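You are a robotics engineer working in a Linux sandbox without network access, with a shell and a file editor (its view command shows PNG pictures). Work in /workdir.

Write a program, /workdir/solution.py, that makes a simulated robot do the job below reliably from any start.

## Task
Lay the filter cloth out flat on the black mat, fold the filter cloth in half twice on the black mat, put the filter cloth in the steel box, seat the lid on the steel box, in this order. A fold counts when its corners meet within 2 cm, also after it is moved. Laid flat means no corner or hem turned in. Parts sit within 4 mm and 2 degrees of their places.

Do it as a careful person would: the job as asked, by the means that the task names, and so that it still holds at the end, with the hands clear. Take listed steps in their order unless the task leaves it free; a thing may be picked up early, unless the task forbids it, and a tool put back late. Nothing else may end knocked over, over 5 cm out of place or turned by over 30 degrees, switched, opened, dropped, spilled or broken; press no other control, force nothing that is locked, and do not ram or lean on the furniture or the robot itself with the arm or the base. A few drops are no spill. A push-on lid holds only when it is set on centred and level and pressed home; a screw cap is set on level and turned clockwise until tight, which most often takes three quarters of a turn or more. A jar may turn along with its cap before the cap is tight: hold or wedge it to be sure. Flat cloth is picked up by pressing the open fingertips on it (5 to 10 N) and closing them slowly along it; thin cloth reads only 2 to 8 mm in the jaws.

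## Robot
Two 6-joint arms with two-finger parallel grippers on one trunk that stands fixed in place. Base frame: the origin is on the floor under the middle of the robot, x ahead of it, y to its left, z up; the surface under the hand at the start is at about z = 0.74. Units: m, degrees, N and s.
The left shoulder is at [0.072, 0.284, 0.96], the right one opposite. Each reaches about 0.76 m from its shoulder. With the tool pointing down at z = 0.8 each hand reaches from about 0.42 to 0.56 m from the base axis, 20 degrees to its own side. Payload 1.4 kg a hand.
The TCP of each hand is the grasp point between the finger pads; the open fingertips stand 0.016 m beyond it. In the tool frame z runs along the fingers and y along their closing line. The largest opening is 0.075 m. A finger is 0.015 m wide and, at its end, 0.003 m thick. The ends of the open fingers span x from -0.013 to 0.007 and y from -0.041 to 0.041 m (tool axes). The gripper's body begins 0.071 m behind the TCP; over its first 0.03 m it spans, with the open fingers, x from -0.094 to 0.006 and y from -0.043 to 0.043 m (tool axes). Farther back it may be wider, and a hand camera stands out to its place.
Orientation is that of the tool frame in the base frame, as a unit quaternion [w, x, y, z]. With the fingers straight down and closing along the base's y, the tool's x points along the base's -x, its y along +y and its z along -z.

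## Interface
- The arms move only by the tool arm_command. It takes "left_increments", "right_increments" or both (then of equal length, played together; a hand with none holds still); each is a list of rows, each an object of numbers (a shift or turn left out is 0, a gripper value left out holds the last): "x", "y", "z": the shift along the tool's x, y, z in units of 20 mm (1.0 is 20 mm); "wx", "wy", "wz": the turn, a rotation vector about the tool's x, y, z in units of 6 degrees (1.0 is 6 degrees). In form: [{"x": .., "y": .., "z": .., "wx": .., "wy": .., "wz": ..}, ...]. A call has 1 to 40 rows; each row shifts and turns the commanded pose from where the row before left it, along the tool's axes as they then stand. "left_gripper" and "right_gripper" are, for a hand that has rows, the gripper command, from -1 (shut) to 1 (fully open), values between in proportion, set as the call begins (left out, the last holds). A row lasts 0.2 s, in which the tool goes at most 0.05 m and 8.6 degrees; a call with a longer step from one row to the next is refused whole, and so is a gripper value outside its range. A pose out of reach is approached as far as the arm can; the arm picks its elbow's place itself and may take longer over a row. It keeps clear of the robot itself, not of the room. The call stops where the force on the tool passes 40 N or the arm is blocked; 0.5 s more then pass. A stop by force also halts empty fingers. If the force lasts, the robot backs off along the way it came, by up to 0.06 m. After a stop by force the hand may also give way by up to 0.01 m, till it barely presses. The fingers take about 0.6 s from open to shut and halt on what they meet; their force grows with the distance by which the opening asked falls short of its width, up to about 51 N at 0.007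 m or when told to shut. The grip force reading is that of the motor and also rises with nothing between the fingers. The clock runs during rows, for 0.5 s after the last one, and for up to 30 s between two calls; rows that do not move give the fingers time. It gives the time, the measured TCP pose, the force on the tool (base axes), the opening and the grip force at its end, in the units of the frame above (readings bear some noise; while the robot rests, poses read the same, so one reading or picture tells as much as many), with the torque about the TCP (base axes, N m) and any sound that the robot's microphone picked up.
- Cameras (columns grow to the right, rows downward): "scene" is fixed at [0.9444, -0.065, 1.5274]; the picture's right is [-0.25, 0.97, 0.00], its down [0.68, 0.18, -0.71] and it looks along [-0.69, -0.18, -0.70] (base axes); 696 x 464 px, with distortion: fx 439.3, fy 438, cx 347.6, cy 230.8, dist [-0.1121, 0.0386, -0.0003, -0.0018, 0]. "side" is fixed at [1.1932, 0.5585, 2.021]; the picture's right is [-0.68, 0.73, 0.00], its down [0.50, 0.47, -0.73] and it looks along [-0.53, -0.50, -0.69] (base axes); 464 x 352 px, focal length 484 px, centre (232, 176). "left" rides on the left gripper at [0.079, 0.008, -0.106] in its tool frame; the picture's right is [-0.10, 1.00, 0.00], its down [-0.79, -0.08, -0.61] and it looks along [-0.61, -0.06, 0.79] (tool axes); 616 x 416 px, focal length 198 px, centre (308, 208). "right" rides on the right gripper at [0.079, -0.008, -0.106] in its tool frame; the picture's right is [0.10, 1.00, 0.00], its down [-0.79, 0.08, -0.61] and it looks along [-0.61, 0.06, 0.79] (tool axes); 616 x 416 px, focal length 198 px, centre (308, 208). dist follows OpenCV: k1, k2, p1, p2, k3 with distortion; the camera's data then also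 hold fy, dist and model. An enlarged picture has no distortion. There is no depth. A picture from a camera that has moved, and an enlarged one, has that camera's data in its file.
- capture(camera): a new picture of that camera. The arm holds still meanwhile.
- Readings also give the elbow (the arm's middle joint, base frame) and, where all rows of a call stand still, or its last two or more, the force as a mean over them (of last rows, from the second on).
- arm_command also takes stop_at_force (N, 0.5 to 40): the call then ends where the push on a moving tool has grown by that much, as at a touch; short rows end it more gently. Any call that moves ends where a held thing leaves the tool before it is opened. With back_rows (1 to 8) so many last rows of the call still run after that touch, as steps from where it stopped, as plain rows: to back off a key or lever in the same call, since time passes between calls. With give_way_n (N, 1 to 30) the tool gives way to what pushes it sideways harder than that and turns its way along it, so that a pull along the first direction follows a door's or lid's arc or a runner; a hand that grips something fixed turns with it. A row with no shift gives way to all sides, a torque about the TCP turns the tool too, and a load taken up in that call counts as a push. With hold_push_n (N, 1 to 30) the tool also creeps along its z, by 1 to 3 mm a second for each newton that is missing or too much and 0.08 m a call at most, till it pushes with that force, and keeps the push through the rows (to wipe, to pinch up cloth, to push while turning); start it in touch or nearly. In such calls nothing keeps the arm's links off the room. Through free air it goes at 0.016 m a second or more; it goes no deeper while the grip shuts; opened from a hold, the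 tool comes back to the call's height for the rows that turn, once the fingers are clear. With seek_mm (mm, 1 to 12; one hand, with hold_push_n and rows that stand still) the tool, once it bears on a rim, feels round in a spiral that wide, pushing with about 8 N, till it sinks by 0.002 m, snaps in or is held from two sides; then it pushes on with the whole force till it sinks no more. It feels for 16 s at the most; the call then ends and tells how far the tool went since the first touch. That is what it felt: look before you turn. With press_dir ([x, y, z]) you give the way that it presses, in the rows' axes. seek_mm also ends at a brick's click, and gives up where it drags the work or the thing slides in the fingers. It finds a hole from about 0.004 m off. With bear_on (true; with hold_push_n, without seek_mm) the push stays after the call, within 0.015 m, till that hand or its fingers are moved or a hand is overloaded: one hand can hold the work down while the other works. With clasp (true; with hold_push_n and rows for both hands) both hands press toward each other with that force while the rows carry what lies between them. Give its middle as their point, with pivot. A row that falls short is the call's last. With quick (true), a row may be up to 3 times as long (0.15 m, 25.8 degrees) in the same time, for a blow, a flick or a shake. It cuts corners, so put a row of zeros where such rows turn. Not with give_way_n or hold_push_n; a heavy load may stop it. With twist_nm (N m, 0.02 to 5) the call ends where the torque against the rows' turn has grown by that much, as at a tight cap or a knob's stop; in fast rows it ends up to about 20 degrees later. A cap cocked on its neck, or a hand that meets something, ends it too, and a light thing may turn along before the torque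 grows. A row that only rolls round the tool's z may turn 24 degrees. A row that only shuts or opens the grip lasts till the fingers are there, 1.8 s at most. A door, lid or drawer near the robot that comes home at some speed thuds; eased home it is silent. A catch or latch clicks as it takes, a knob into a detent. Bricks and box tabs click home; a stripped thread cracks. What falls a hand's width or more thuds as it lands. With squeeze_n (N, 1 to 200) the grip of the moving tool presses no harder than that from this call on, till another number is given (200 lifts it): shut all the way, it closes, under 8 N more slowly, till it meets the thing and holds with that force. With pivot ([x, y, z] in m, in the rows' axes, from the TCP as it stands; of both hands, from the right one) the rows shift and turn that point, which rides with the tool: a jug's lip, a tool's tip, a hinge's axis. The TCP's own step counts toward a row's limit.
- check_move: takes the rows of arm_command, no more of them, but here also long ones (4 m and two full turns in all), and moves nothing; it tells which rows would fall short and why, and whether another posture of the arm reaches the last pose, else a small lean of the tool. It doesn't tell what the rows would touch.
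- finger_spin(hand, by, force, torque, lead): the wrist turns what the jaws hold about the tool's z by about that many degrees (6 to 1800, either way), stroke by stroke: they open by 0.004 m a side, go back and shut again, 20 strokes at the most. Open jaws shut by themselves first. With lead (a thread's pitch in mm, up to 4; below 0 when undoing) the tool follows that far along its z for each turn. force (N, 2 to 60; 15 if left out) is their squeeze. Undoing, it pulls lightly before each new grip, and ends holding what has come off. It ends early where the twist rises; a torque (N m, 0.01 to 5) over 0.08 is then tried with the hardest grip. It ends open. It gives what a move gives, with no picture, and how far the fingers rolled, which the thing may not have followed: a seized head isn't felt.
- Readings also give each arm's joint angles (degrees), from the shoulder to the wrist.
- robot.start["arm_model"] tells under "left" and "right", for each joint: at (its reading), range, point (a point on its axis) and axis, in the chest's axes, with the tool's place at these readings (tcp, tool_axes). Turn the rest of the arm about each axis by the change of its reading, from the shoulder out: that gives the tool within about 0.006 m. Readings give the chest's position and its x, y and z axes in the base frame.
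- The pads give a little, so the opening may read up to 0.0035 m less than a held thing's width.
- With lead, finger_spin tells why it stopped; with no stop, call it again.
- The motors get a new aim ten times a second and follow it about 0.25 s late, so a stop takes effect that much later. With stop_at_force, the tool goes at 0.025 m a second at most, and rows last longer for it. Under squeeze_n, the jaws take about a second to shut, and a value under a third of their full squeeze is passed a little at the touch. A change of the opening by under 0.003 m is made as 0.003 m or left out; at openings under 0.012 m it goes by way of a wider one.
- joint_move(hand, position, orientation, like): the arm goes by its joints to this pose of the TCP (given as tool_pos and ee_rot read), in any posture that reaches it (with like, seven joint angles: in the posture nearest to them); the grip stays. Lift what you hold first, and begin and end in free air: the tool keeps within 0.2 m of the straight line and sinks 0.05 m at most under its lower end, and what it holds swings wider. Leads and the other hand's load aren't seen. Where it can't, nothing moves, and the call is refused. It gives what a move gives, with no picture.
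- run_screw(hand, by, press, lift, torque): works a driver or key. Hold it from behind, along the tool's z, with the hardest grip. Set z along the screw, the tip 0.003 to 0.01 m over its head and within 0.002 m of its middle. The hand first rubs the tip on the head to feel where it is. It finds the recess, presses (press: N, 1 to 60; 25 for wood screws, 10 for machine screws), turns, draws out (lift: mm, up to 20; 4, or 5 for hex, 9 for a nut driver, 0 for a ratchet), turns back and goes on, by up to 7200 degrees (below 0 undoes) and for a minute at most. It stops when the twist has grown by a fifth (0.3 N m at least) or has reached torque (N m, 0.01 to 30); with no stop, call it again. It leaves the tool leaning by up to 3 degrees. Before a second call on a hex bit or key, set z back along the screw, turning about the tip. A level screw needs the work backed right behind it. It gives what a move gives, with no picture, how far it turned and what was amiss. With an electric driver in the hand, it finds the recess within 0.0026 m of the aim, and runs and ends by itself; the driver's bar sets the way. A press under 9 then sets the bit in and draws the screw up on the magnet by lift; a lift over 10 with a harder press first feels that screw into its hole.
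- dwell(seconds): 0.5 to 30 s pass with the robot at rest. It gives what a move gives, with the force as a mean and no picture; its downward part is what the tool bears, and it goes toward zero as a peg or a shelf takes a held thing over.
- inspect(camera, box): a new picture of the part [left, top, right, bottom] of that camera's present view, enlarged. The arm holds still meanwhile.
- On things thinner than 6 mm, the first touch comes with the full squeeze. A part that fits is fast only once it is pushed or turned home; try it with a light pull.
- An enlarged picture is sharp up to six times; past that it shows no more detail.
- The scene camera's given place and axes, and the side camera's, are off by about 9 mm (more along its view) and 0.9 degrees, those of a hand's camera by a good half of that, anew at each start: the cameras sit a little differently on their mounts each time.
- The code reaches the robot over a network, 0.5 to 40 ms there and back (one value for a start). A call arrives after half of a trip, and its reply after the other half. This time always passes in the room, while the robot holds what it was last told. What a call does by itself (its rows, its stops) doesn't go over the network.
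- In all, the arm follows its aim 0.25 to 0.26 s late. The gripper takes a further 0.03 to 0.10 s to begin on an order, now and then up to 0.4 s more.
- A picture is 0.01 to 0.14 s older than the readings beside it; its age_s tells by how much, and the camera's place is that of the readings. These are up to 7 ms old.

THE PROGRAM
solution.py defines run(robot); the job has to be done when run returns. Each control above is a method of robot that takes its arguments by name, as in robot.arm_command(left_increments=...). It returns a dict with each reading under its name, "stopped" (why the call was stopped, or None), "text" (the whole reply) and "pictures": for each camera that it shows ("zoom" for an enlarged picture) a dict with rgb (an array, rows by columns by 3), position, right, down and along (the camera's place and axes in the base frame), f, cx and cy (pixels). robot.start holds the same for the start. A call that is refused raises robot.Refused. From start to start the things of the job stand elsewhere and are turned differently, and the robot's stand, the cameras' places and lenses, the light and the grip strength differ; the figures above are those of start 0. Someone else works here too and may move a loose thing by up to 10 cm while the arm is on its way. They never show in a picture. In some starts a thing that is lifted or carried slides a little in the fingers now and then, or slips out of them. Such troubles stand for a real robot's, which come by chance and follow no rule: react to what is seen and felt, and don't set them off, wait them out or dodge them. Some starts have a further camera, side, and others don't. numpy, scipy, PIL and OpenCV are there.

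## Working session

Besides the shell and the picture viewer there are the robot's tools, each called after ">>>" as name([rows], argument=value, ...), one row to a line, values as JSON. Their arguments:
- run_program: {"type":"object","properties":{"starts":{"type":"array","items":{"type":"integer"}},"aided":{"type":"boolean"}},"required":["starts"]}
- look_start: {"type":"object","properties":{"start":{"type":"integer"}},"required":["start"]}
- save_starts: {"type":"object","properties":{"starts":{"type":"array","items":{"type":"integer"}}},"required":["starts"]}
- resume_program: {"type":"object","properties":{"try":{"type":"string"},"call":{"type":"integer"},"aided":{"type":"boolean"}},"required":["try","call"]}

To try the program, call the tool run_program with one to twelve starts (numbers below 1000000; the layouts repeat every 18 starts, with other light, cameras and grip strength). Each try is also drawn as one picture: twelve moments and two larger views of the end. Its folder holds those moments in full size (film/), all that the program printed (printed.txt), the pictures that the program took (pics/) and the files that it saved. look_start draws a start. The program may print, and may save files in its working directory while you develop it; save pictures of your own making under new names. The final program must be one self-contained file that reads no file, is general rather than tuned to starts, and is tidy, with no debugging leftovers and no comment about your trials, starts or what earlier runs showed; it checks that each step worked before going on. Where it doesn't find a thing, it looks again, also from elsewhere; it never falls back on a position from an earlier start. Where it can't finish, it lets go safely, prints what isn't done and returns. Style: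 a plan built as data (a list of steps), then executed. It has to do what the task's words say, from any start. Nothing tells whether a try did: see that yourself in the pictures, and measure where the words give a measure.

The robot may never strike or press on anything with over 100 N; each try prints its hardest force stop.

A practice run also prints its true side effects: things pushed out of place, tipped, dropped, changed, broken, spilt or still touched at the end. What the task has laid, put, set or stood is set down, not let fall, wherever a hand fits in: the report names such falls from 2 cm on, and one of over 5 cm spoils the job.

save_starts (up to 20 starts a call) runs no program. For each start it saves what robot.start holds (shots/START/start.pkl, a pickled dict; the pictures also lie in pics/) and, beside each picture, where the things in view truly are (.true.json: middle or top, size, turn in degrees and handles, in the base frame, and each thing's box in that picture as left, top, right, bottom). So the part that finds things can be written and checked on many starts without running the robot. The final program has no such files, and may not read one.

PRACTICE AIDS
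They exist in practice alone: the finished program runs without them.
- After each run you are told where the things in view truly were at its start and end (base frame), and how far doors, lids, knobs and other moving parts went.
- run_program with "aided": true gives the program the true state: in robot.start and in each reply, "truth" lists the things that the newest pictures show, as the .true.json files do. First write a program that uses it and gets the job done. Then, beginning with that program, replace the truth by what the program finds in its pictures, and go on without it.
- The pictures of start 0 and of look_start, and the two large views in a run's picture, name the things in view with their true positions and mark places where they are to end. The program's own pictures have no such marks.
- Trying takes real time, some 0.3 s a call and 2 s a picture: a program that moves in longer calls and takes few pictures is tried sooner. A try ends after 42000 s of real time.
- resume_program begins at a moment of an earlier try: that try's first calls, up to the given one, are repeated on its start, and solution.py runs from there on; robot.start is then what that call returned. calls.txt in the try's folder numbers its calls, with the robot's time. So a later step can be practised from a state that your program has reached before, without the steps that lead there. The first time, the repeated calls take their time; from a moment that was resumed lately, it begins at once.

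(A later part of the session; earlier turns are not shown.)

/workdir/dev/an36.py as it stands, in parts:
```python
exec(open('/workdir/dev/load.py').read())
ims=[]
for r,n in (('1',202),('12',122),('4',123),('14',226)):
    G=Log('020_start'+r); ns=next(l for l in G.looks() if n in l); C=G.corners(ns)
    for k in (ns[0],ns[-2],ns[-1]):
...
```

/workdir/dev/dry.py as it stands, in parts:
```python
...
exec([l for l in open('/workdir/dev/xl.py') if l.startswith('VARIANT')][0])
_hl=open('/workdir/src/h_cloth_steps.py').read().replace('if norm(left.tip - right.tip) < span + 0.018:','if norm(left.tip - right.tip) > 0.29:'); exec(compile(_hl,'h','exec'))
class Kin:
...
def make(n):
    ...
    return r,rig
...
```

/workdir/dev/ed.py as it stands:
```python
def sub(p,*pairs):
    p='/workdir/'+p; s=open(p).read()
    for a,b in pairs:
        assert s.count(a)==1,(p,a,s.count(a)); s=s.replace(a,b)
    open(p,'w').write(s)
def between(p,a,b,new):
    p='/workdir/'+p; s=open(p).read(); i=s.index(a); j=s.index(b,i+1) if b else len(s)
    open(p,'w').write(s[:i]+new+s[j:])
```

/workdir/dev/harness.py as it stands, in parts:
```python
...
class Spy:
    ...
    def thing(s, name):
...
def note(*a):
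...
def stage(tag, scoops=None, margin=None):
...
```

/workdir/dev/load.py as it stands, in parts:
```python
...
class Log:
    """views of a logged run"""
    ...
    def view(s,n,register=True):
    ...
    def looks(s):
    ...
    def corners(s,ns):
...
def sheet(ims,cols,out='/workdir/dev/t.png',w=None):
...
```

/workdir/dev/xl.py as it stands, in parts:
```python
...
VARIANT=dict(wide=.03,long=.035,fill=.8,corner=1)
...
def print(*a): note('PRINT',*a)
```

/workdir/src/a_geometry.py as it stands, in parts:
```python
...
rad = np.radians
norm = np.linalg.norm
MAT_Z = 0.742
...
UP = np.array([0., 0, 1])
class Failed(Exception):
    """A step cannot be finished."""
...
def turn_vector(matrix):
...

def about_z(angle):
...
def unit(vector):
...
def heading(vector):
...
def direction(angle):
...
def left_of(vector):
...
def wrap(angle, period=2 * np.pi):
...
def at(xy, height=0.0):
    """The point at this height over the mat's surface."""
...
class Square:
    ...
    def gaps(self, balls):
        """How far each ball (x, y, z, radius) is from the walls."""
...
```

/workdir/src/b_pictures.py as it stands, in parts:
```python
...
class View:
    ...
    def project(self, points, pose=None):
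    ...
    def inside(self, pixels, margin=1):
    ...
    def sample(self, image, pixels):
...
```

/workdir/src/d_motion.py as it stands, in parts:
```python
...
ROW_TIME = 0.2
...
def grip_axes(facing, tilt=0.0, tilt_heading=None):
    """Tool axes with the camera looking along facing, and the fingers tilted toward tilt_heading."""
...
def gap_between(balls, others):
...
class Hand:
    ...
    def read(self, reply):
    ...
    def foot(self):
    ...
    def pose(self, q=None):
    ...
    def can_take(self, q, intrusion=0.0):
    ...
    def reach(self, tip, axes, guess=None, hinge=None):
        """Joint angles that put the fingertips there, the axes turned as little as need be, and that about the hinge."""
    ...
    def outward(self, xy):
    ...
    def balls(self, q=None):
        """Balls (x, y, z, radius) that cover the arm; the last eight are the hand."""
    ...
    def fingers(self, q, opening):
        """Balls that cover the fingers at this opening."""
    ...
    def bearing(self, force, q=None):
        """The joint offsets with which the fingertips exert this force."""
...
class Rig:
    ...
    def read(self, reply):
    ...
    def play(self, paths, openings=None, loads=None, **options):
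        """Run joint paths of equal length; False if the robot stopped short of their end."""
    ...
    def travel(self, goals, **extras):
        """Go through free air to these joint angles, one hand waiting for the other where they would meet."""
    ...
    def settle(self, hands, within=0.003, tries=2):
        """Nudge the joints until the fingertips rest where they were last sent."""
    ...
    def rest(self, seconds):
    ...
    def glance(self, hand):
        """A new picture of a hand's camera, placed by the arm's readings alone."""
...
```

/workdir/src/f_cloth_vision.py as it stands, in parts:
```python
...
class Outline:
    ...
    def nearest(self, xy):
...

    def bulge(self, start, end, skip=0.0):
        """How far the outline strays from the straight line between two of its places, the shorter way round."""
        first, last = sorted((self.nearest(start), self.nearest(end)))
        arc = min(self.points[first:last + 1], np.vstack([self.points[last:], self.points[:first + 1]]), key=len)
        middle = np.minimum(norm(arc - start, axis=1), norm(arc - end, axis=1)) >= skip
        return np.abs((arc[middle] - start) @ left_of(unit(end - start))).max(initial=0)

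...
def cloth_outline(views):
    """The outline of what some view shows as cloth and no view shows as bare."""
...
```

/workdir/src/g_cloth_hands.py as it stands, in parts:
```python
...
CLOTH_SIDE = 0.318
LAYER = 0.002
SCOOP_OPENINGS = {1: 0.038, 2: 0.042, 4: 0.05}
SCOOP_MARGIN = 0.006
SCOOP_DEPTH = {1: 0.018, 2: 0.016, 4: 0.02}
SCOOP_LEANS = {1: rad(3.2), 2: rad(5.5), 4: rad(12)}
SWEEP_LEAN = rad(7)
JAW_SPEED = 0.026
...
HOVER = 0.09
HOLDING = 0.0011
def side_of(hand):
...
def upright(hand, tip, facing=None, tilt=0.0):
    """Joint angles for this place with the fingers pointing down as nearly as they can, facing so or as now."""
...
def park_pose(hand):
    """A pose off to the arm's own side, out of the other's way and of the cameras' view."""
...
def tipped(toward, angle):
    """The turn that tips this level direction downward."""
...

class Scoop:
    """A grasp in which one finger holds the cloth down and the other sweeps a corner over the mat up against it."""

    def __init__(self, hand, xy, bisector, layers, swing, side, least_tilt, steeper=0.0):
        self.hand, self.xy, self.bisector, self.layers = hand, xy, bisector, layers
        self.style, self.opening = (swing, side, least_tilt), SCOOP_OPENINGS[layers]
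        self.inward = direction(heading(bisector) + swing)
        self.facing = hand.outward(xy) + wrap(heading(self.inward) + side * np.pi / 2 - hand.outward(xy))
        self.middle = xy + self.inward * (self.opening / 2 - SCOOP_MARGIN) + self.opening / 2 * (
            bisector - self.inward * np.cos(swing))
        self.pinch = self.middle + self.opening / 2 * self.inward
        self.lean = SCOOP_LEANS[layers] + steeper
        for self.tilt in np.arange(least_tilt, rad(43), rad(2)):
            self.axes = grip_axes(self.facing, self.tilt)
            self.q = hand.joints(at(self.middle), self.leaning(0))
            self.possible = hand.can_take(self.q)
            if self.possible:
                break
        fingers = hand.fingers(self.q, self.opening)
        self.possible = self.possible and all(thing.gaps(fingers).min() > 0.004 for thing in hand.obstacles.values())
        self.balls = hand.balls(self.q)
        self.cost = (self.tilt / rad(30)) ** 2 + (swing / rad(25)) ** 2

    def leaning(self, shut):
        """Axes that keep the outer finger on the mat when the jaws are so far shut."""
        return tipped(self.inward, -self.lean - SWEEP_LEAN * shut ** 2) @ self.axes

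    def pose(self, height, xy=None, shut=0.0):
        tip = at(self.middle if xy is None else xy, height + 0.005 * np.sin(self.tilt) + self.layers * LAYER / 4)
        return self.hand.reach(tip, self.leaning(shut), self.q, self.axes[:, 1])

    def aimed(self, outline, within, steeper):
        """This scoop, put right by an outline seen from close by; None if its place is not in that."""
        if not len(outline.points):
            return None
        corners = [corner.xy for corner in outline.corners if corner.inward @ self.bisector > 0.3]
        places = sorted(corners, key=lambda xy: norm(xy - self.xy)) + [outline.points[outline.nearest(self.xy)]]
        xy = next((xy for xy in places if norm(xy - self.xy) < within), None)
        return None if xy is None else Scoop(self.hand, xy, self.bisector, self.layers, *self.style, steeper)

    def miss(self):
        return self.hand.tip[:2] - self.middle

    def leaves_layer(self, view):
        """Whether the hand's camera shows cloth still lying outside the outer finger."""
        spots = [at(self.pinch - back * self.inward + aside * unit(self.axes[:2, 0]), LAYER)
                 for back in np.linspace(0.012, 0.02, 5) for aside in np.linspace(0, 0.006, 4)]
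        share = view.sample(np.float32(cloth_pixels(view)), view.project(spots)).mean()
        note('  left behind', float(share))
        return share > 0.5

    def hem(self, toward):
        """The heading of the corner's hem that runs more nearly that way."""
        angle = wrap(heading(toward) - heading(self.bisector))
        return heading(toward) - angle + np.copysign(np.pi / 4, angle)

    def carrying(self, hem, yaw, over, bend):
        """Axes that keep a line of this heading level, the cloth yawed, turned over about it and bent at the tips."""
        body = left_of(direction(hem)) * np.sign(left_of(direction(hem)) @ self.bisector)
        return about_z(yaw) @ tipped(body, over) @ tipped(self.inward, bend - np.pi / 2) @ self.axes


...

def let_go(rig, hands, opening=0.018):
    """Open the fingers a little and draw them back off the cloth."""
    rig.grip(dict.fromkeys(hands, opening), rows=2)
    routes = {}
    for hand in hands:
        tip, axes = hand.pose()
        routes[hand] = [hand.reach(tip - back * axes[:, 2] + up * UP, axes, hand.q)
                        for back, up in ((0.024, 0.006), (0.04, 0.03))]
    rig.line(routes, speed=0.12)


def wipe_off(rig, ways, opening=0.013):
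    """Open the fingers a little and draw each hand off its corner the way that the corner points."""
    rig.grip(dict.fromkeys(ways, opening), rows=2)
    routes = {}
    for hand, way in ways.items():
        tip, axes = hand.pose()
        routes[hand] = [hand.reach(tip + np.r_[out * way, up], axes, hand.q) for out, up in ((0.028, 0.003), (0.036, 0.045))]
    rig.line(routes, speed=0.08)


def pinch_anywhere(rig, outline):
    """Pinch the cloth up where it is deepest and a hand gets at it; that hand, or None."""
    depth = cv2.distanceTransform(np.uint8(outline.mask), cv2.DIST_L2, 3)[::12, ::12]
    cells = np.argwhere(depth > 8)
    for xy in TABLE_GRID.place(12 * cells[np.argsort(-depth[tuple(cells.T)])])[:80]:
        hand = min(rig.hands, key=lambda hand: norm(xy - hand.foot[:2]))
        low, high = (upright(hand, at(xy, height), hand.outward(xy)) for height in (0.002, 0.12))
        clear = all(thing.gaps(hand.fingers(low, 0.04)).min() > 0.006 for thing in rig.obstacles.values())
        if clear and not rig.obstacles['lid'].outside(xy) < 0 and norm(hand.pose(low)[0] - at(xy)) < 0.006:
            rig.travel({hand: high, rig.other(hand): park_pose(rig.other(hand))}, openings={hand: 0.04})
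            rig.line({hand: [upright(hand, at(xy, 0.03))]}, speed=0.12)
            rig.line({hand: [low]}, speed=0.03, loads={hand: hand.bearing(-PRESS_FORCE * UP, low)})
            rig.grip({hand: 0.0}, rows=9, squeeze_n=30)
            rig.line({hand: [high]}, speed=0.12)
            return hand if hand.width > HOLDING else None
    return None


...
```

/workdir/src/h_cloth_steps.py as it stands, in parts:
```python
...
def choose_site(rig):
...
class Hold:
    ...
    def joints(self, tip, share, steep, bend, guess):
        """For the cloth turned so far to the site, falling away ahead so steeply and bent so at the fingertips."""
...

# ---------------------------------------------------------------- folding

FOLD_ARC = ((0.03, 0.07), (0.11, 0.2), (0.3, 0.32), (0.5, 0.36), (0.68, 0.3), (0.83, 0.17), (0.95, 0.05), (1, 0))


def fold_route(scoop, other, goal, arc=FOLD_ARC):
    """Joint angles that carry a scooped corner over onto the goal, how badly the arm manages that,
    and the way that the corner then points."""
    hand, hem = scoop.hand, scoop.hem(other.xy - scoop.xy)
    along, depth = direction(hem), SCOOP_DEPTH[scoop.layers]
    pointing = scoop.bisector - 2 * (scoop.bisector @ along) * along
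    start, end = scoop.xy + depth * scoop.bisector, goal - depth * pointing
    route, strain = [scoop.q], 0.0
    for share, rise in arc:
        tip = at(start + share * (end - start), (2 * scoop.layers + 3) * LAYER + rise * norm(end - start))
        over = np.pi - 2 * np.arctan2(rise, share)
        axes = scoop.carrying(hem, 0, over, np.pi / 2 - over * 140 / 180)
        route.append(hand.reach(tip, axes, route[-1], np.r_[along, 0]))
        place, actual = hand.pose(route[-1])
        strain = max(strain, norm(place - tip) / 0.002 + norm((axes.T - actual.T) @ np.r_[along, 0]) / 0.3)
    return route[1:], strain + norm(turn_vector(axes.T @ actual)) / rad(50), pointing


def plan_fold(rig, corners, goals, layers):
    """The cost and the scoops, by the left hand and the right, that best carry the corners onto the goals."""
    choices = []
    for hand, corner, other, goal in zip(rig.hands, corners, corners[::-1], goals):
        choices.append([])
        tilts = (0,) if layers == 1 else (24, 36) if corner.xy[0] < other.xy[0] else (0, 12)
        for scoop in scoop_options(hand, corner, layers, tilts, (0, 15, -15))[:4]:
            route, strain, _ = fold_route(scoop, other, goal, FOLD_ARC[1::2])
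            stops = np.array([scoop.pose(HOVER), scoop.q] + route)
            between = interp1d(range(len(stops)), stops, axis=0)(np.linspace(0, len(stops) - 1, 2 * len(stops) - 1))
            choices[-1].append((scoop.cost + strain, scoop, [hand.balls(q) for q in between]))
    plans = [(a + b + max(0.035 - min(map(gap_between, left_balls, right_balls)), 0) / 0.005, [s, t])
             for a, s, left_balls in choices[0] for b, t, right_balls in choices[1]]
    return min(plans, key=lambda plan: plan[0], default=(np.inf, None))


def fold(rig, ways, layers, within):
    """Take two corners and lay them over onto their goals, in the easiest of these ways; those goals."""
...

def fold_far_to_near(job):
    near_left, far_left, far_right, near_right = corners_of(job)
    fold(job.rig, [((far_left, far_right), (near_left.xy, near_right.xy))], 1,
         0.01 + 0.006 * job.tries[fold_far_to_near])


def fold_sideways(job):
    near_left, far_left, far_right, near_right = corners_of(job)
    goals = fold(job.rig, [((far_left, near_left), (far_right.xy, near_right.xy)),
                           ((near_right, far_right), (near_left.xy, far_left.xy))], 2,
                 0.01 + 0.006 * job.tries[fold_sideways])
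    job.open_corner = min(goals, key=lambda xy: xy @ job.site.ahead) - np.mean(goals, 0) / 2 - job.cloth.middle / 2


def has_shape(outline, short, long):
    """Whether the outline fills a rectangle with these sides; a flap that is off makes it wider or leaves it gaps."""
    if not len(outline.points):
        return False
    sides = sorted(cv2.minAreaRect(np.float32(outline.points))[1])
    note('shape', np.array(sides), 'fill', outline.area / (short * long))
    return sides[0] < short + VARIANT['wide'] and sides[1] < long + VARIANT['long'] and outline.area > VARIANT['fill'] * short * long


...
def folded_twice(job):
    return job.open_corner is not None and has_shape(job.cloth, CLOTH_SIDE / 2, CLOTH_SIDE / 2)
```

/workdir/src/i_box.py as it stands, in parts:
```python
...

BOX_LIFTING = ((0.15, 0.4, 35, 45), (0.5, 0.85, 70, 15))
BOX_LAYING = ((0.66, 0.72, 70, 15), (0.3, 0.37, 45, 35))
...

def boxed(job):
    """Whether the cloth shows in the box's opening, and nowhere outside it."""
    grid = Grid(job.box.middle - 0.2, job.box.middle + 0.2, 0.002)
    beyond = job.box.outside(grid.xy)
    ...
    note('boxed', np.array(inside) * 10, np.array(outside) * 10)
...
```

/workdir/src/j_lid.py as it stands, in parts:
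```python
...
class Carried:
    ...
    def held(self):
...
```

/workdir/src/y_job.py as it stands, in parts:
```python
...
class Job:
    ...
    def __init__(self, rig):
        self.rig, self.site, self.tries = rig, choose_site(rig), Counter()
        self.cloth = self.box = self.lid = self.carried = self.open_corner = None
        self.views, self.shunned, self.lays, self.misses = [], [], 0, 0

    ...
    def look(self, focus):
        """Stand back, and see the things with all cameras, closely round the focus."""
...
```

```bash
cd /workdir && cp -r src dev/src_corner_folds
cat > dev/k6.py <<'E'
exec(open('/workdir/dev/dry.py').read().split("if __name__")[0])
for n in range(1,18):
    r,rig=make(n); L,R=rig.hands; box=rig.obstacles['box']; site=choose_site(rig); out=[]
    for x,z in((.07,.2),(.04,.15),(-.03,.08),(-.075,.035)):
        qs=[]
        for h,y in((L,.062),(R,-.062)):
            tip=at(box.middle+[x,y],z); ax=tipped(np.array([0,-side_of(h)*1.]),-rad(15))@grip_axes(0,rad(20))
            q=h.reach(tip,ax,upright(h,tip,0)); p,A=h.pose(q); qs.append(q)
            out.append(f'{h.name[0]}{norm(p-tip)*1e3:.0f}/{np.degrees(norm(turn_vector(A@ax.T))):.0f}/t{np.degrees(np.arccos(-A[2,2])):.0f}')
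        out.append(f'g{gap_between(L.balls(qs[0]),R.balls(qs[1]))*1e3:.0f} f{min(box.gaps(h.fingers(q,.01)).min() for h,q in zip(rig.hands,qs))*1e3:.0f}|')
    print(n,L.foot[:2].round(2),*out)
E
python3 dev/k6.py
```

```text
1 [-0.37  0.37] l0/33/t55 r0/0/t25 g113 f147| l0/27/t48 r0/0/t25 g112 f100| l0/16/t38 r0/0/t25 g69 f40| l0/30/t28 r0/0/t25 g51 f7|
2 [-0.47  0.37] l0/47/t71 r0/0/t25 g113 f146| l0/39/t63 r0/0/t25 g112 f99| l0/27/t49 r0/0/t25 g112 f37| l0/22/t45 r0/0/t25 g109 f5|
3 [-0.47  0.37] l0/48/t71 r0/0/t25 g114 f146| l0/39/t63 r0/0/t25 g112 f99| l0/27/t49 r0/0/t25 g112 f37| l0/22/t45 r0/0/t25 g109 f5|
4 [-0.47  0.37] l0/47/t71 r0/0/t25 g113 f146| l0/39/t63 r0/0/t25 g112 f99| l0/27/t49 r0/0/t25 g112 f37| l0/22/t45 r0/0/t25 g109 f5|
5 [-0.42  0.32] l0/28/t52 r0/0/t25 g111 f148| l0/22/t44 r0/0/t25 g111 f101| l0/9/t33 r0/0/t25 g102 f41| l0/10/t25 r0/6/t20 g100 f12|
6 [-0.37  0.27] l0/13/t37 r0/0/t25 g107 f150| l0/6/t30 r0/0/t25 g97 f103| l0/0/t25 r0/0/t25 g88 f42| l0/14/t11 r0/14/t13 g63 f18|
7 [-0.37  0.27] l0/13/t37 r0/0/t25 g107 f150| l0/6/t30 r0/0/t25 g97 f103| l0/0/t25 r0/0/t25 g88 f42| l0/14/t11 r0/14/t13 g63 f18|
8 [-0.42  0.27] l0/19/t43 r0/0/t25 g110 f149| l0/11/t36 r0/0/t25 g104 f102| l0/0/t25 r0/0/t25 g88 f42| l0/6/t20 r0/6/t20 g86 f16|
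9 [-0.47  0.27] l0/26/t50 r0/0/t25 g110 f149| l0/19/t42 r0/0/t25 g110 f101| l0/5/t29 r0/0/t25 g95 f42| l0/0/t25 r0/0/t25 g88 f13|
10 [-0.37  0.27] l0/13/t37 r0/0/t25 g107 f150| l0/6/t30 r0/0/t25 g97 f103| l0/0/t25 r0/0/t25 g88 f42| l0/14/t11 r0/14/t13 g63 f18|
11 [-0.37  0.32] l0/22/t46 r0/0/t25 g110 f149| l0/15/t39 r0/0/t25 g109 f102| l0/5/t29 r0/0/t25 g74 f41| l0/17/t20 r0/14/t13 g66 f14|
12 [-0.42  0.32] l0/28/t52 r0/0/t25 g111 f148| l0/22/t44 r0/0/t25 g111 f101| l0/9/t33 r0/0/t25 g102 f41| l0/10/t25 r0/6/t20 g100 f12|
13 [-0.42  0.32] l0/28/t52 r0/0/t25 g111 f148| l0/22/t44 r0/0/t25 g111 f101| l0/9/t33 r0/0/t25 g102 f41| l0/10/t25 r0/6/t20 g100 f12|
14 [-0.37  0.37] l0/33/t55 r0/0/t25 g113 f147| l0/27/t48 r0/0/t25 g112 f100| l0/16/t38 r0/0/t25 g68 f40| l0/30/t28 r0/0/t25 g51 f7|
15 [-0.42  0.37] l0/40/t62 r0/0/t25 g113 f147| l0/32/t55 r0/0/t25 g112 f99| l0/20/t43 r0/0/t25 g110 f40| l1/26/t33 r0/0/t25 g90 f5|
16 [-0.47  0.37] l0/48/t71 r0/0/t25 g114 f146| l0/39/t62 r0/0/t25 g112 f99| l0/27/t49 r0/0/t25 g112 f37| l0/22/t45 r0/0/t25 g109 f5|
17 [-0.42  0.27] l0/19/t43 r0/0/t25 g110 f149| l0/11/t36 r0/0/t25 g104 f102| l0/0/t25 r0/0/t25 g88 f42| l0/6/t19 r0/6/t20 g86 f16|
```

```bash
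cd /workdir && cat > dev/an37.py <<'E'
exec(open('/workdir/dev/load.py').read())
def prof(view,xy,along,h,reach=.03):
    across=np.arange(-reach,reach,.0005)
    P=xy+np.linspace(.015,.06,19)[:,None,None]*along+across[:,None]*left_of(along)
    px=view.project(np.concatenate([P,np.full_like(P[...,:1],MAT_Z+h)],-1))
    if not view.inside(px).all() or view.sample(np.float32(view.hidden),px).max()>0: return None
    return across,np.stack([view.sample(view.logs[...,c],px).mean(0) for c in range(3)],1)
ims=[]
for r,n,h in (('1',202,.002),('12',122,.002),('4',123,.002),('12',157,.005),('13',245,.005),('17',282,.005)):
    G=Log('020_start'+r); ns=next(l for l in G.looks() if n in l); C=G.corners(ns); C2=C[:,:2]
    near=C2[np.argsort(C2[:,0])[:2 if h<.004 else 4]].mean(0); row=[]
    for k in ns[:2]+ns[-2:]:
        v=G.view(k); o=prof(v,near,np.array([1.,0]),h); im=np.full((150,360,3),255,np.uint8)
        if o:
            a,p=o
            for sig,col in((p[:,2],(0,0,255)),(p[:,0],(255,0,0)),(p[:,2]-p[:,0],(0,150,0))):
                cv2.polylines(im,[np.int32(np.c_[np.arange(len(a))*3,50-(sig-np.median(sig))*400])],False,col,1)
        cv2.putText(im,f'{r} {k} {v.camera}',(4,14),0,.45,(0,0,0)); ims.append(im)
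sheet(ims,4)
E
python3 dev/an37.py
```

```text
(no output)
```

View /workdir/dev/t.png

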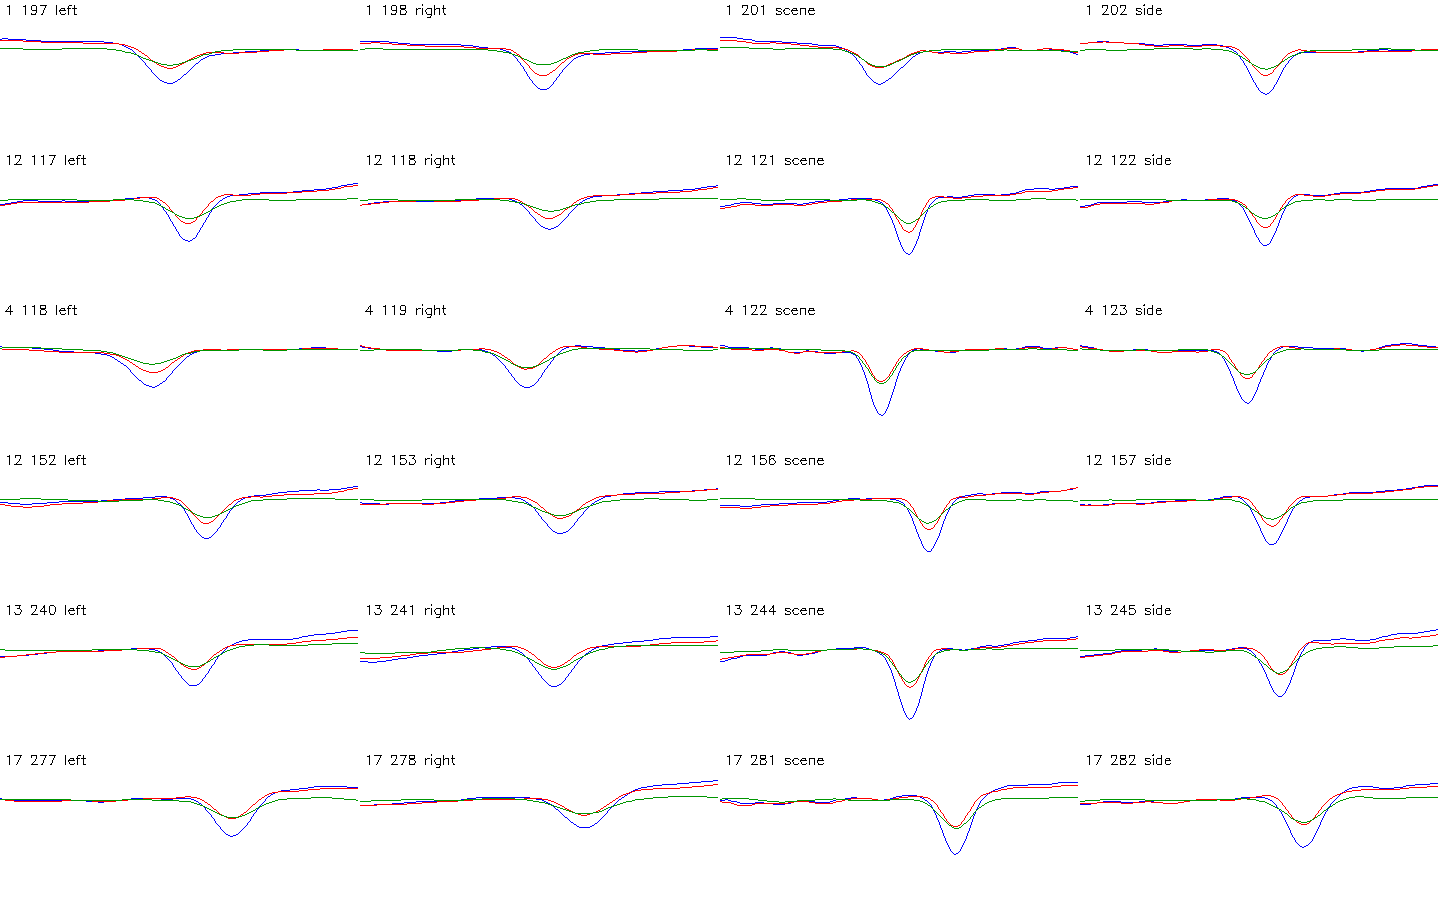

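```bash
cd /workdir && python3 - <<'E'
import sys; sys.path.insert(0,'dev')
from ed import sub,between
open('src/f_cloth_vision.py','a').write('''

def printed_line(views, xy, along, stretch, height, reach):
    """The point abreast of xy on the line that is printed along this stretch from it; None if none shows."""
    across = np.arange(-reach - 0.006, reach + 0.006, 0.0005)
    spots = xy + np.linspace(*stretch, 17)[:, None, None] * along + across[:, None] * left_of(along)
    offsets = []
    for view in views:
        pixels = view.project(np.dstack([spots, np.full(spots.shape[:2], MAT_Z + height)]))
        if view.inside(pixels).all() and not view.sample(np.uint8(view.hidden), pixels).any():
            blue = gaussian_filter1d(view.sample(view.logs[..., 2] - view.logs[..., 0], pixels).mean(0), 2)
            dip = np.minimum(blue[:-24], blue[24:]) - blue[12:-12]
            offsets += [across[12 + dip.argmax()]] if dip.max() > 0.012 else []
    return xy + np.median(offsets) * left_of(along) if offsets else None
''')
sub('src/f_cloth_vision.py',('''    def bulge(self,''','''    def crossing(self, xy, along):
        """The place nearest to xy where the outline crosses the line through it."""
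        aside = np.abs((self.points - xy) @ left_of(along))
        return self.points[(norm(self.points - xy, axis=1) + 10 * aside).argmin()]

    def bulge(self,'''))
between('src/g_cloth_hands.py','class Scoop:','def let_go','''class Scoop:
    """A grasp in which one finger holds the cloth down and the other sweeps a corner over the mat up against it."""

    press, sweep_lean = 2.0, SWEEP_LEAN

    def __init__(self, hand, xy, bisector, layers, swing, side, least_tilt, steeper=0.0):
        self.hand, self.xy, self.bisector, self.layers = hand, xy, bisector, layers
        self.style, self.opening = (swing, side, least_tilt), SCOOP_OPENINGS[layers]
        self.inward = direction(heading(bisector) + swing)
        self.facing = hand.outward(xy) + wrap(heading(self.inward) + side * np.pi / 2 - hand.outward(xy))
        self.lean = SCOOP_LEANS[layers] + steeper
        self.place()
        for self.tilt in np.arange(least_tilt, rad(43), rad(2)):
            self.axes = grip_axes(self.facing, self.tilt)
            self.q = hand.joints(at(self.middle), self.leaning(0))
            self.possible = hand.can_take(self.q)
            if self.possible:
                break
        fingers = hand.fingers(self.q, self.opening)
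        self.possible = self.possible and all(thing.gaps(fingers).min() > 0.004 for thing in hand.obstacles.values())
        self.balls = hand.balls(self.q)
        self.cost = (self.tilt / rad(30)) ** 2 + (swing / rad(25)) ** 2

    def place(self):
        """Set where the open fingers come down, and where they meet."""
        self.middle = (self.xy + self.inward * (self.opening / 2 - SCOOP_MARGIN)
                       + self.opening / 2 * (self.bisector - self.inward * (self.inward @ self.bisector)))
        self.pinch = self.middle + self.opening / 2 * self.inward

    def leaning(self, shut):
        """Axes that keep the outer finger on the mat when the jaws are so far shut."""
        return tipped(self.inward, -self.lean - self.sweep_lean * shut ** 2) @ self.axes

    def pose(self, height, xy=None, shut=0.0):
        tip = at(self.middle if xy is None else xy, height + 0.005 * np.sin(self.tilt) + self.layers * LAYER / 4)
        return self.hand.reach(tip, self.leaning(shut), self.q, self.axes[:, 1])

    def sighted(self, view, within):
        """Where a view from close by shows the place to be taken; None if it is not there."""
        outline = cloth_outline([view])
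        if not len(outline.points):
            return None
        corners = [corner.xy for corner in outline.corners if corner.inward @ self.bisector > 0.3]
        places = sorted(corners, key=lambda xy: norm(xy - self.xy)) + [outline.points[outline.nearest(self.xy)]]
        return next((xy for xy in places if norm(xy - self.xy) < within), None)

    def aimed(self, view, within, steeper):
        xy = self.sighted(view, within)
        return None if xy is None else type(self)(self.hand, xy, self.bisector, self.layers, *self.style, steeper)

    def miss(self):
        return self.hand.tip[:2] - self.middle

    def amiss(self, rig):
        return not -0.007 < self.miss() @ self.inward < 0.004 or norm(self.miss()) > 0.008

    def hem(self, toward):
        """The heading of the corner's hem that runs more nearly that way."""
        angle = wrap(heading(toward) - heading(self.bisector))
        return heading(toward) - angle + np.copysign(np.pi / 4, angle)

    def carrying(self, hem, yaw, over, bend):
        """Axes that keep a line of this heading level, the cloth yawed, turned over about it and bent at the tips."""
        body = left_of(direction(hem)) * np.sign(left_of(direction(hem)) @ self.bisector)
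        return about_z(yaw) @ tipped(body, over) @ tipped(self.inward, bend - np.pi / 2) @ self.axes


class LineScoop(Scoop):
    """A scoop of the cloth's edge where a printed line ends, the bisector running along that line."""

    between = (-0.008, 0.012)

    def sighted(self, view, within):
        outline = cloth_outline([view])
        xy = outline.crossing(self.xy, self.bisector) if len(outline.points) else None
        return xy if xy is not None and norm(xy - self.xy) < within else None

    def amiss(self, rig):
        """Whether the fingertips, where they have come down, are off the edge or off the line between them."""
        across, tip = left_of(self.bisector), self.hand.tip
        view = rig.glance(self.hand)
        line = printed_line([view], tip[:2], self.bisector, self.between, tip[2] - MAT_Z + (self.layers - 1) * LAYER, 0.009)
        note('   line', self.hand.name[0], None if line is None else np.array([(line - self.xy) @ across, (tip[:2] - line) @ across]))
        if line is not None:
            self.xy = self.xy + ((line - self.xy) @ across) * across
            self.place()
        return not -0.007 < self.miss() @ self.bisector < 0.004 or abs(self.miss() @ across) > 0.0015


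class LinePinch(LineScoop):
    """A grasp in which both fingers press on the cloth, either side of a printed line, and gather it up between them."""

    press, sweep_lean, between = 5.0, 0.0, (0.0, 0.02)

    def place(self):
        self.middle = self.pinch = self.xy + 0.016 * self.bisector
        self.lean = 0.0


def scoop_options(hand, corner, layers=1, tilts=(0,), swings=(0, 15, -15, 30, -30), kind=Scoop):
    """The scoops of this corner that the hand can make, the easiest first."""
    options = [kind(hand, corner.xy, corner.inward, layers, rad(swing), side, rad(tilt))
               for swing in swings for side in (1, -1) for tilt in tilts]
    return sorted((scoop for scoop in options if scoop.possible), key=lambda scoop: scoop.cost)


def touch_down(rig, scoops):
    """Set the open fingertips on their places, again where they miss."""
    rig.line({s.hand: [s.pose(0.024)] for s in scoops}, rows=3)
    astray, leads = scoops, dict.fromkeys(scoops, 0.0)
    for left in range(3 if isinstance(scoops[0], LineScoop) else 1, -1, -1):
        rig.line({s.hand: [s.pose(0.009, s.middle + leads[s])] for s in astray}, rows=2)
        rig.line({s.hand: [s.pose(-0.003, s.middle + leads[s])] for s in astray}, speed=0.03,
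                 loads={s.hand: s.hand.bearing(-s.press * UP) for s in astray})
        note(' miss', *[np.array([s.miss() @ s.bisector, s.miss() @ left_of(s.bisector)]) for s in astray])
        astray = [s for s in astray if s.amiss(rig)]
        if not left or not astray:
            break
        leads = {s: leads[s] - 0.7 * s.miss() for s in astray}
        rig.line({s.hand: [s.pose(0.02, s.middle + leads[s])] for s in astray}, rows=2)


def sweep(rig, scoops):
    """Shut the jaws slowly while each hand follows the place where its fingers are to meet."""
    closed = JAW_SPEED * ROW_TIME * np.arange(1, max(s.opening for s in scoops) / JAW_SPEED / ROW_TIME + 1)
    paths = {s.hand: [s.pose(-0.003, s.hand.tip[:2] + shut * (s.pinch - s.hand.tip[:2]), shut)
                      for shut in np.minimum(closed / s.opening, 1)] for s in scoops}
    rig.play(paths, openings=dict.fromkeys(paths, 0.0), loads={hand: hand.load for hand in paths}, squeeze_n=30)
    if max(hand.width for hand in paths) > 0.006:
        rig.rest(0.5)
    note('  swept', *[f'w{s.hand.width * 1e4:.0f} lag {(s.pinch - s.hand.tip[:2]) @ s.inward * 1e3:.0f} z{(s.hand.tip[2] - MAT_Z) * 1e3:.1f}' for s in scoops])
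    for scoop in scoops:
        scoop.pinch = scoop.hand.tip[:2]
    rig.line({s.hand: [s.pose(0.012, s.pinch, 1)] for s in scoops}, speed=0.1)


def take(rig, scoops, within=0.025):
    """Look closely, set the open fingers down and sweep the cloth up; the scoops as made, or None."""
    made = {scoop.hand: scoop for scoop in scoops}
    idle = {hand: park_pose(hand) for hand in rig.hands if hand not in made}
    for tried in range(3):
        if not rig.travel({s.hand: s.pose(HOVER) for s in scoops} | idle, openings={s.hand: s.opening for s in scoops}):
            return None
        idle = {}
        scoops = [s.aimed(rig.look(s.hand.name), within + 0.01 * tried, rad(3) * tried) for s in scoops]
        if None in scoops:
            note('aim failed')
            return None
        made.update({s.hand: s for s in scoops})
        touch_down(rig, scoops)
        note(*[f'press {s.hand.name[0]} {(s.xy * 1e3).round()} in {np.degrees(heading(s.inward)):.0f} face {np.degrees(s.facing):.0f} tilt {np.degrees(s.tilt):.0f} z{(s.hand.tip[2] - MAT_Z) * 1e3:.0f} off {s.miss() @ s.bisector * 1e3:.0f},{s.miss() @ left_of(s.bisector) * 1e3:.0f} F{s.hand.force[2]:.0f} |' for s in scoops])
        sweep(rig, scoops)
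        stage('held', scoops)
        scoops = [s for s in scoops if s.hand.width < HOLDING]
        if not scoops:
            return list(made.values())
        rig.line({s.hand: [s.pose(0.008, s.xy + SCOOP_DEPTH[s.layers] * s.bisector, 1)] for s in scoops}, speed=0.05)
        let_go(rig, [scoop.hand for scoop in scoops])
    return None


''')
between('src/g_cloth_hands.py','def wipe_off','def pinch_anywhere','')
between('src/h_cloth_steps.py','# ---------------------------------------------------------------- folding','def has_shape','''# ---------------------------------------------------------------- folding

End = namedtuple('End', 'xy inward')
TRAILING = ((0.215, 0.178, 0), (0.165, 0.15, 5), (0.11, 0.105, 20), (0.06, 0.055, 35), (0.025, 0.025, 45), (0, 0.012, 50))


def line_ends(job, along, layers):
    """The two ends of the printed line that halves the cloth and runs about that way, the one behind first."""
    middle, _, angle = cv2.minAreaRect(np.float32(job.cloth.points))
    along = direction(heading(along) + wrap(rad(angle) - heading(along), np.pi / 2))
    half = np.ptp(job.cloth.points @ along) / 2
    places = [printed_line(job.views, middle - half * way, way, (0.02, 0.06), (2 * layers - 1) * LAYER, 0.025)
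              for way in (along, -along)]
    if any(xy is None for xy in places):
        raise Failed('the line to fold on does not show')
    along = unit(places[1] - places[0])
    return [End(job.cloth.crossing(xy, along), way) for xy, way in zip(places, (along, -along))]


class Line:
    """The cloth's fold line, drawn taut between two hands."""

    def __init__(self, grips):
        self.grips = grips
        self.middle, across = (grips[0].pinch + grips[1].pinch) / 2, grips[0].pinch - grips[1].pinch
        self.span, self.heading = norm(across), heading(across)

    def routes(self, stops, way):
        """Joint angles for stops (middle, height, share of the turn, trailing angle) that leave the line square to way."""
        turned = wrap(heading(way) + np.pi / 2 - self.heading + VARIANT['bias'], np.pi) - VARIANT['bias']
        routes = {grip.hand: [grip.q] for grip in self.grips}
        for xy, height, share, trailing in stops:
            along = direction(self.heading + share * turned)
            for grip, side in zip(self.grips, (1, -1)):
                axes = tipped(way, rad(trailing)) @ about_z(share * turned) @ grip.leaning(1)
                tip = at(xy + side * self.span / 2 * along, height)
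                routes[grip.hand].append(grip.hand.reach(tip, axes, routes[grip.hand][-1]))
        return {hand: route[1:] for hand, route in routes.items()}

    def lead(self, rig, stops, way, speed):
        if not rig.line(self.routes(stops, way), speed) or min(grip.hand.width for grip in self.grips) < HOLDING:
            raise Failed('the cloth was lost on the way')

    def hang(self, rig, xy, height, way):
        """Lift the line until both halves hang from it, bring it over this place and draw it taut."""
        self.lead(rig, [(self.middle + share * (xy - self.middle), rise * height, share, 0)
                        for share, rise in ((0, 0.4), (0.1, 0.8), (0.4, 1), (1, 1))], way, 0.16)
        self.span += 0.02
        self.lead(rig, [(xy, height, 1, 0)], way, 0.05)
        note('  span', np.array([self.span - 0.02, norm(self.grips[0].hand.tip - self.grips[1].hand.tip)]))
        self.span = norm(self.grips[0].hand.tip - self.grips[1].hand.tip) + 0.004
        stage('hanging', self.grips, 0.17)

    def trail(self, rig, end, way, path):
        """Draw the hanging cloth that way and down, until it lies behind the line."""
        self.lead(rig, [(end - back * way, height, 1, trailing) for back, height, trailing in path], way, 0.12)
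        stage('laid', self.grips, 0.17)

    def fold(self, rig, middle, way):
        end = middle + CLOTH_SIDE / 4 * way
        self.hang(rig, end - TRAILING[0][0] * way, TRAILING[0][1], way)
        self.trail(rig, end, way, TRAILING[1:])


def take_line(rig, pairs, layers, kind, swing=0):
    """Take the line by the pair of ends, for the left hand and the right, that is easiest."""
    plans = [(s.cost + t.cost + max(0.03 - gap_between(s.balls, t.balls), 0) / 0.005, s, t) for left, right in pairs
             for s in scoop_options(rig.left, left, layers, (0,), (swing,), kind)
             for t in scoop_options(rig.right, right, layers, (0,), (swing,), kind)]
    grips = plans and take(rig, list(min(plans, key=lambda plan: plan[0])[1:]), 0.015)
    if not grips:
        raise Failed('the cloth cannot be taken')
    return Line(grips)


def fold_once(job):
    rig, site = job.rig, job.site
    if VARIANT['first'] == 'pinch':
        ends = line_ends(job, site.ahead, 1)
        line = take_line(rig, [ends, ends[::-1]], 1, LinePinch, 90)
        far = max(line.grips, key=lambda grip: grip.xy @ site.ahead)
        way = side_of(far.hand) * site.left
    else:
        line = take_line(rig, [line_ends(job, -site.left, 1)], 1, LineScoop)
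        way = direction(rad(-120))
    line.fold(rig, site.xy(0, -0.02), way)
    let_go(rig, rig.hands)


def fold_again(job):
    rig, site = job.rig, job.site
    job.line = line = take_line(rig, [line_ends(job, -site.left, 2)], 2, LineScoop)
    line.fold(rig, site.xy(-0.02, -0.04), -site.ahead)
    job.held = {hand: hand.q.copy() for hand in rig.hands}
    if VARIANT['regrip']:
        let_go(rig, rig.hands)


''')
sub('src/h_cloth_steps.py',("job.open_corner is not None and ",""))
between('src/i_box.py','BOX_LIFTING','def boxed','''BOX_TRAILING = ((0.16, 0.172, 0), (0.135, 0.152, 5), (0.085, 0.115, 15), (0.04, 0.065, 30), (0.012, 0.03, 35), (0, 0.018, 35))


def box_cloth(job):
    """Take the folded cloth by the ends of its fold, and trail it into the box."""
    rig, box, line = job.rig, job.box, job.line
    way = direction(np.pi + box.yaw)
    if VARIANT['regrip'] == 1:
        poses = {hand: hand.pose(q) for hand, q in job.held.items()}
        rig.travel({hand: hand.reach(tip - 0.05 * axes[:, 2] + 0.02 * UP, axes, job.held[hand]) for hand, (tip, axes) in poses.items()}, openings=dict.fromkeys(rig.hands, 0.03))
        rig.line({hand: [hand.reach(tip - back * axes[:, 2] - 0.004 * UP, axes, job.held[hand]) for back in (0.02, -0.003)] for hand, (tip, axes) in poses.items()}, speed=0.06)
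        rig.settle(rig.hands)
        stage('regrip', line.grips)
        rig.grip(dict.fromkeys(rig.hands, 0.0), rows=7, squeeze_n=30)
        stage('held', line.grips)
    elif VARIANT['regrip'] == 2:
        points = job.cloth.points
        back = np.percentile(points @ way, 90) - 0.009
        middle = job.cloth.middle + (back - job.cloth.middle @ way) * way
        ends = [End(job.cloth.crossing(middle - 0.08 * inward, inward), inward) for inward in (left_of(way), -left_of(way))]
        line = take_line(rig, [ends], 4, Scoop)
    if VARIANT['regrip'] < 2:
        line.middle = (rig.left.tip + rig.right.tip)[:2] / 2
        line.span -= 0.004
    end = box.middle + 0.078 * way
    line.hang(rig, end - BOX_TRAILING[0][0] * way, 0.235, way)
    line.trail(rig, end, way, BOX_TRAILING)
    let_go(rig, rig.hands, 0.016)
    rig.line({hand: [upright(hand, np.r_[hand.tip[:2], MAT_Z + 0.13])] for hand in rig.hands})


''')
sub('src/y_job.py',('fold_far_to_near','fold_once'),('fold_sideways','fold_again'),('self.open_corner = None','self.line = None'))
E
grep -n "PRESS_FORCE\|open_corner" src/*.py; sed -n '/^def stage(/,/^def run/p' dev/harness.py | head -5
```

```text
src/g_cloth_hands.py:13:PRESS_FORCE = 2.0
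src/g_cloth_hands.py:231:            rig.line({hand: [low]}, speed=0.03, loads={hand: hand.bearing(-PRESS_FORCE * UP, low)})
def stage(tag, scoops=None, margin=None):
    spy = SPY[0]; rig = spy.rig; n0 = spy.n
    if scoops:
        if margin: rig.fixed_views([s.hand.tip for s in scoops], margin)
        elif spy.truth: [spy.inspect(camera=s.hand.name,box=[238,140,378,234]) for s in scoops]
```

```bash
cd /workdir; ls; wc -l src/*.py; ls dev; ls runs | tail -30
```

```text
dev
pics
runs
shots
solution.py
src
start0
   146 src/a_geometry.py
   173 src/b_pictures.py
   167 src/c_survey.py
   374 src/d_motion.py
    53 src/e_setup.py
   155 src/f_cloth_vision.py
   167 src/f_steel_vision.py
   246 src/g_cloth_hands.py
   292 src/h_cloth_steps.py
    43 src/i_box.py
   198 src/j_lid.py
    96 src/y_job.py
    11 src/z_run.py
  2121 total
an1.py
an10.py
an11.py
an12.py
an13.py
an14.py
an15.py
an16.py
an17.py
an18.py
an19.py
an2.py
an20.py
an21.py
an22.py
an23.py
an24.py
an25.py
an26.py
an27.py
an28.py
an29.py
an3.py
an30.py
an31.py
an32.py
an33.py
an34.py
an35.py
an36.py
an37.py
an4.py
an5.py
an6.py
an7.py
an8.py
an9.py
base0.py
build.py
caldata.pkl
calres.pkl
cond.py
dry.py
ed.py
fake.py
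harness.py
k1.py
k2.py
k3.py
k4.py
k5.py
k6.py
kin.py
last.sh
lay.py
limits.pkl
load.py
m_scene0.png
m_scene1.png
m_scene2.png
mean_left.png
mean_right.png
mont.py
pl.py
pl2.py
q1.py
q2.py
q3.py
q4.py
q5.py
q6.py
sh.py
sh2.py
src_corner_folds
t.png
t1.png
t2.png
tile.py
tk.py
tk2.py
vis0.py
x1.py
x10.py
x11.py
x12.py
x2.py
x3.py
x4.py
x5.py
x6.py
x7.py
x8.py
x9.py
xl.py
xp.py
017_start3
017_start4
017_start6
017_start8
017_start9
018_start1
018_start10
018_start12
018_start13
018_start14
018_start17
018_start2
018_start3
018_start4
018_start5
018_start7
018_start8
019_start6
020_start1
020_start10
020_start12
020_start13
020_start14
020_start17
020_start2
020_start3
020_start4
020_start5
020_start7
020_start8
```

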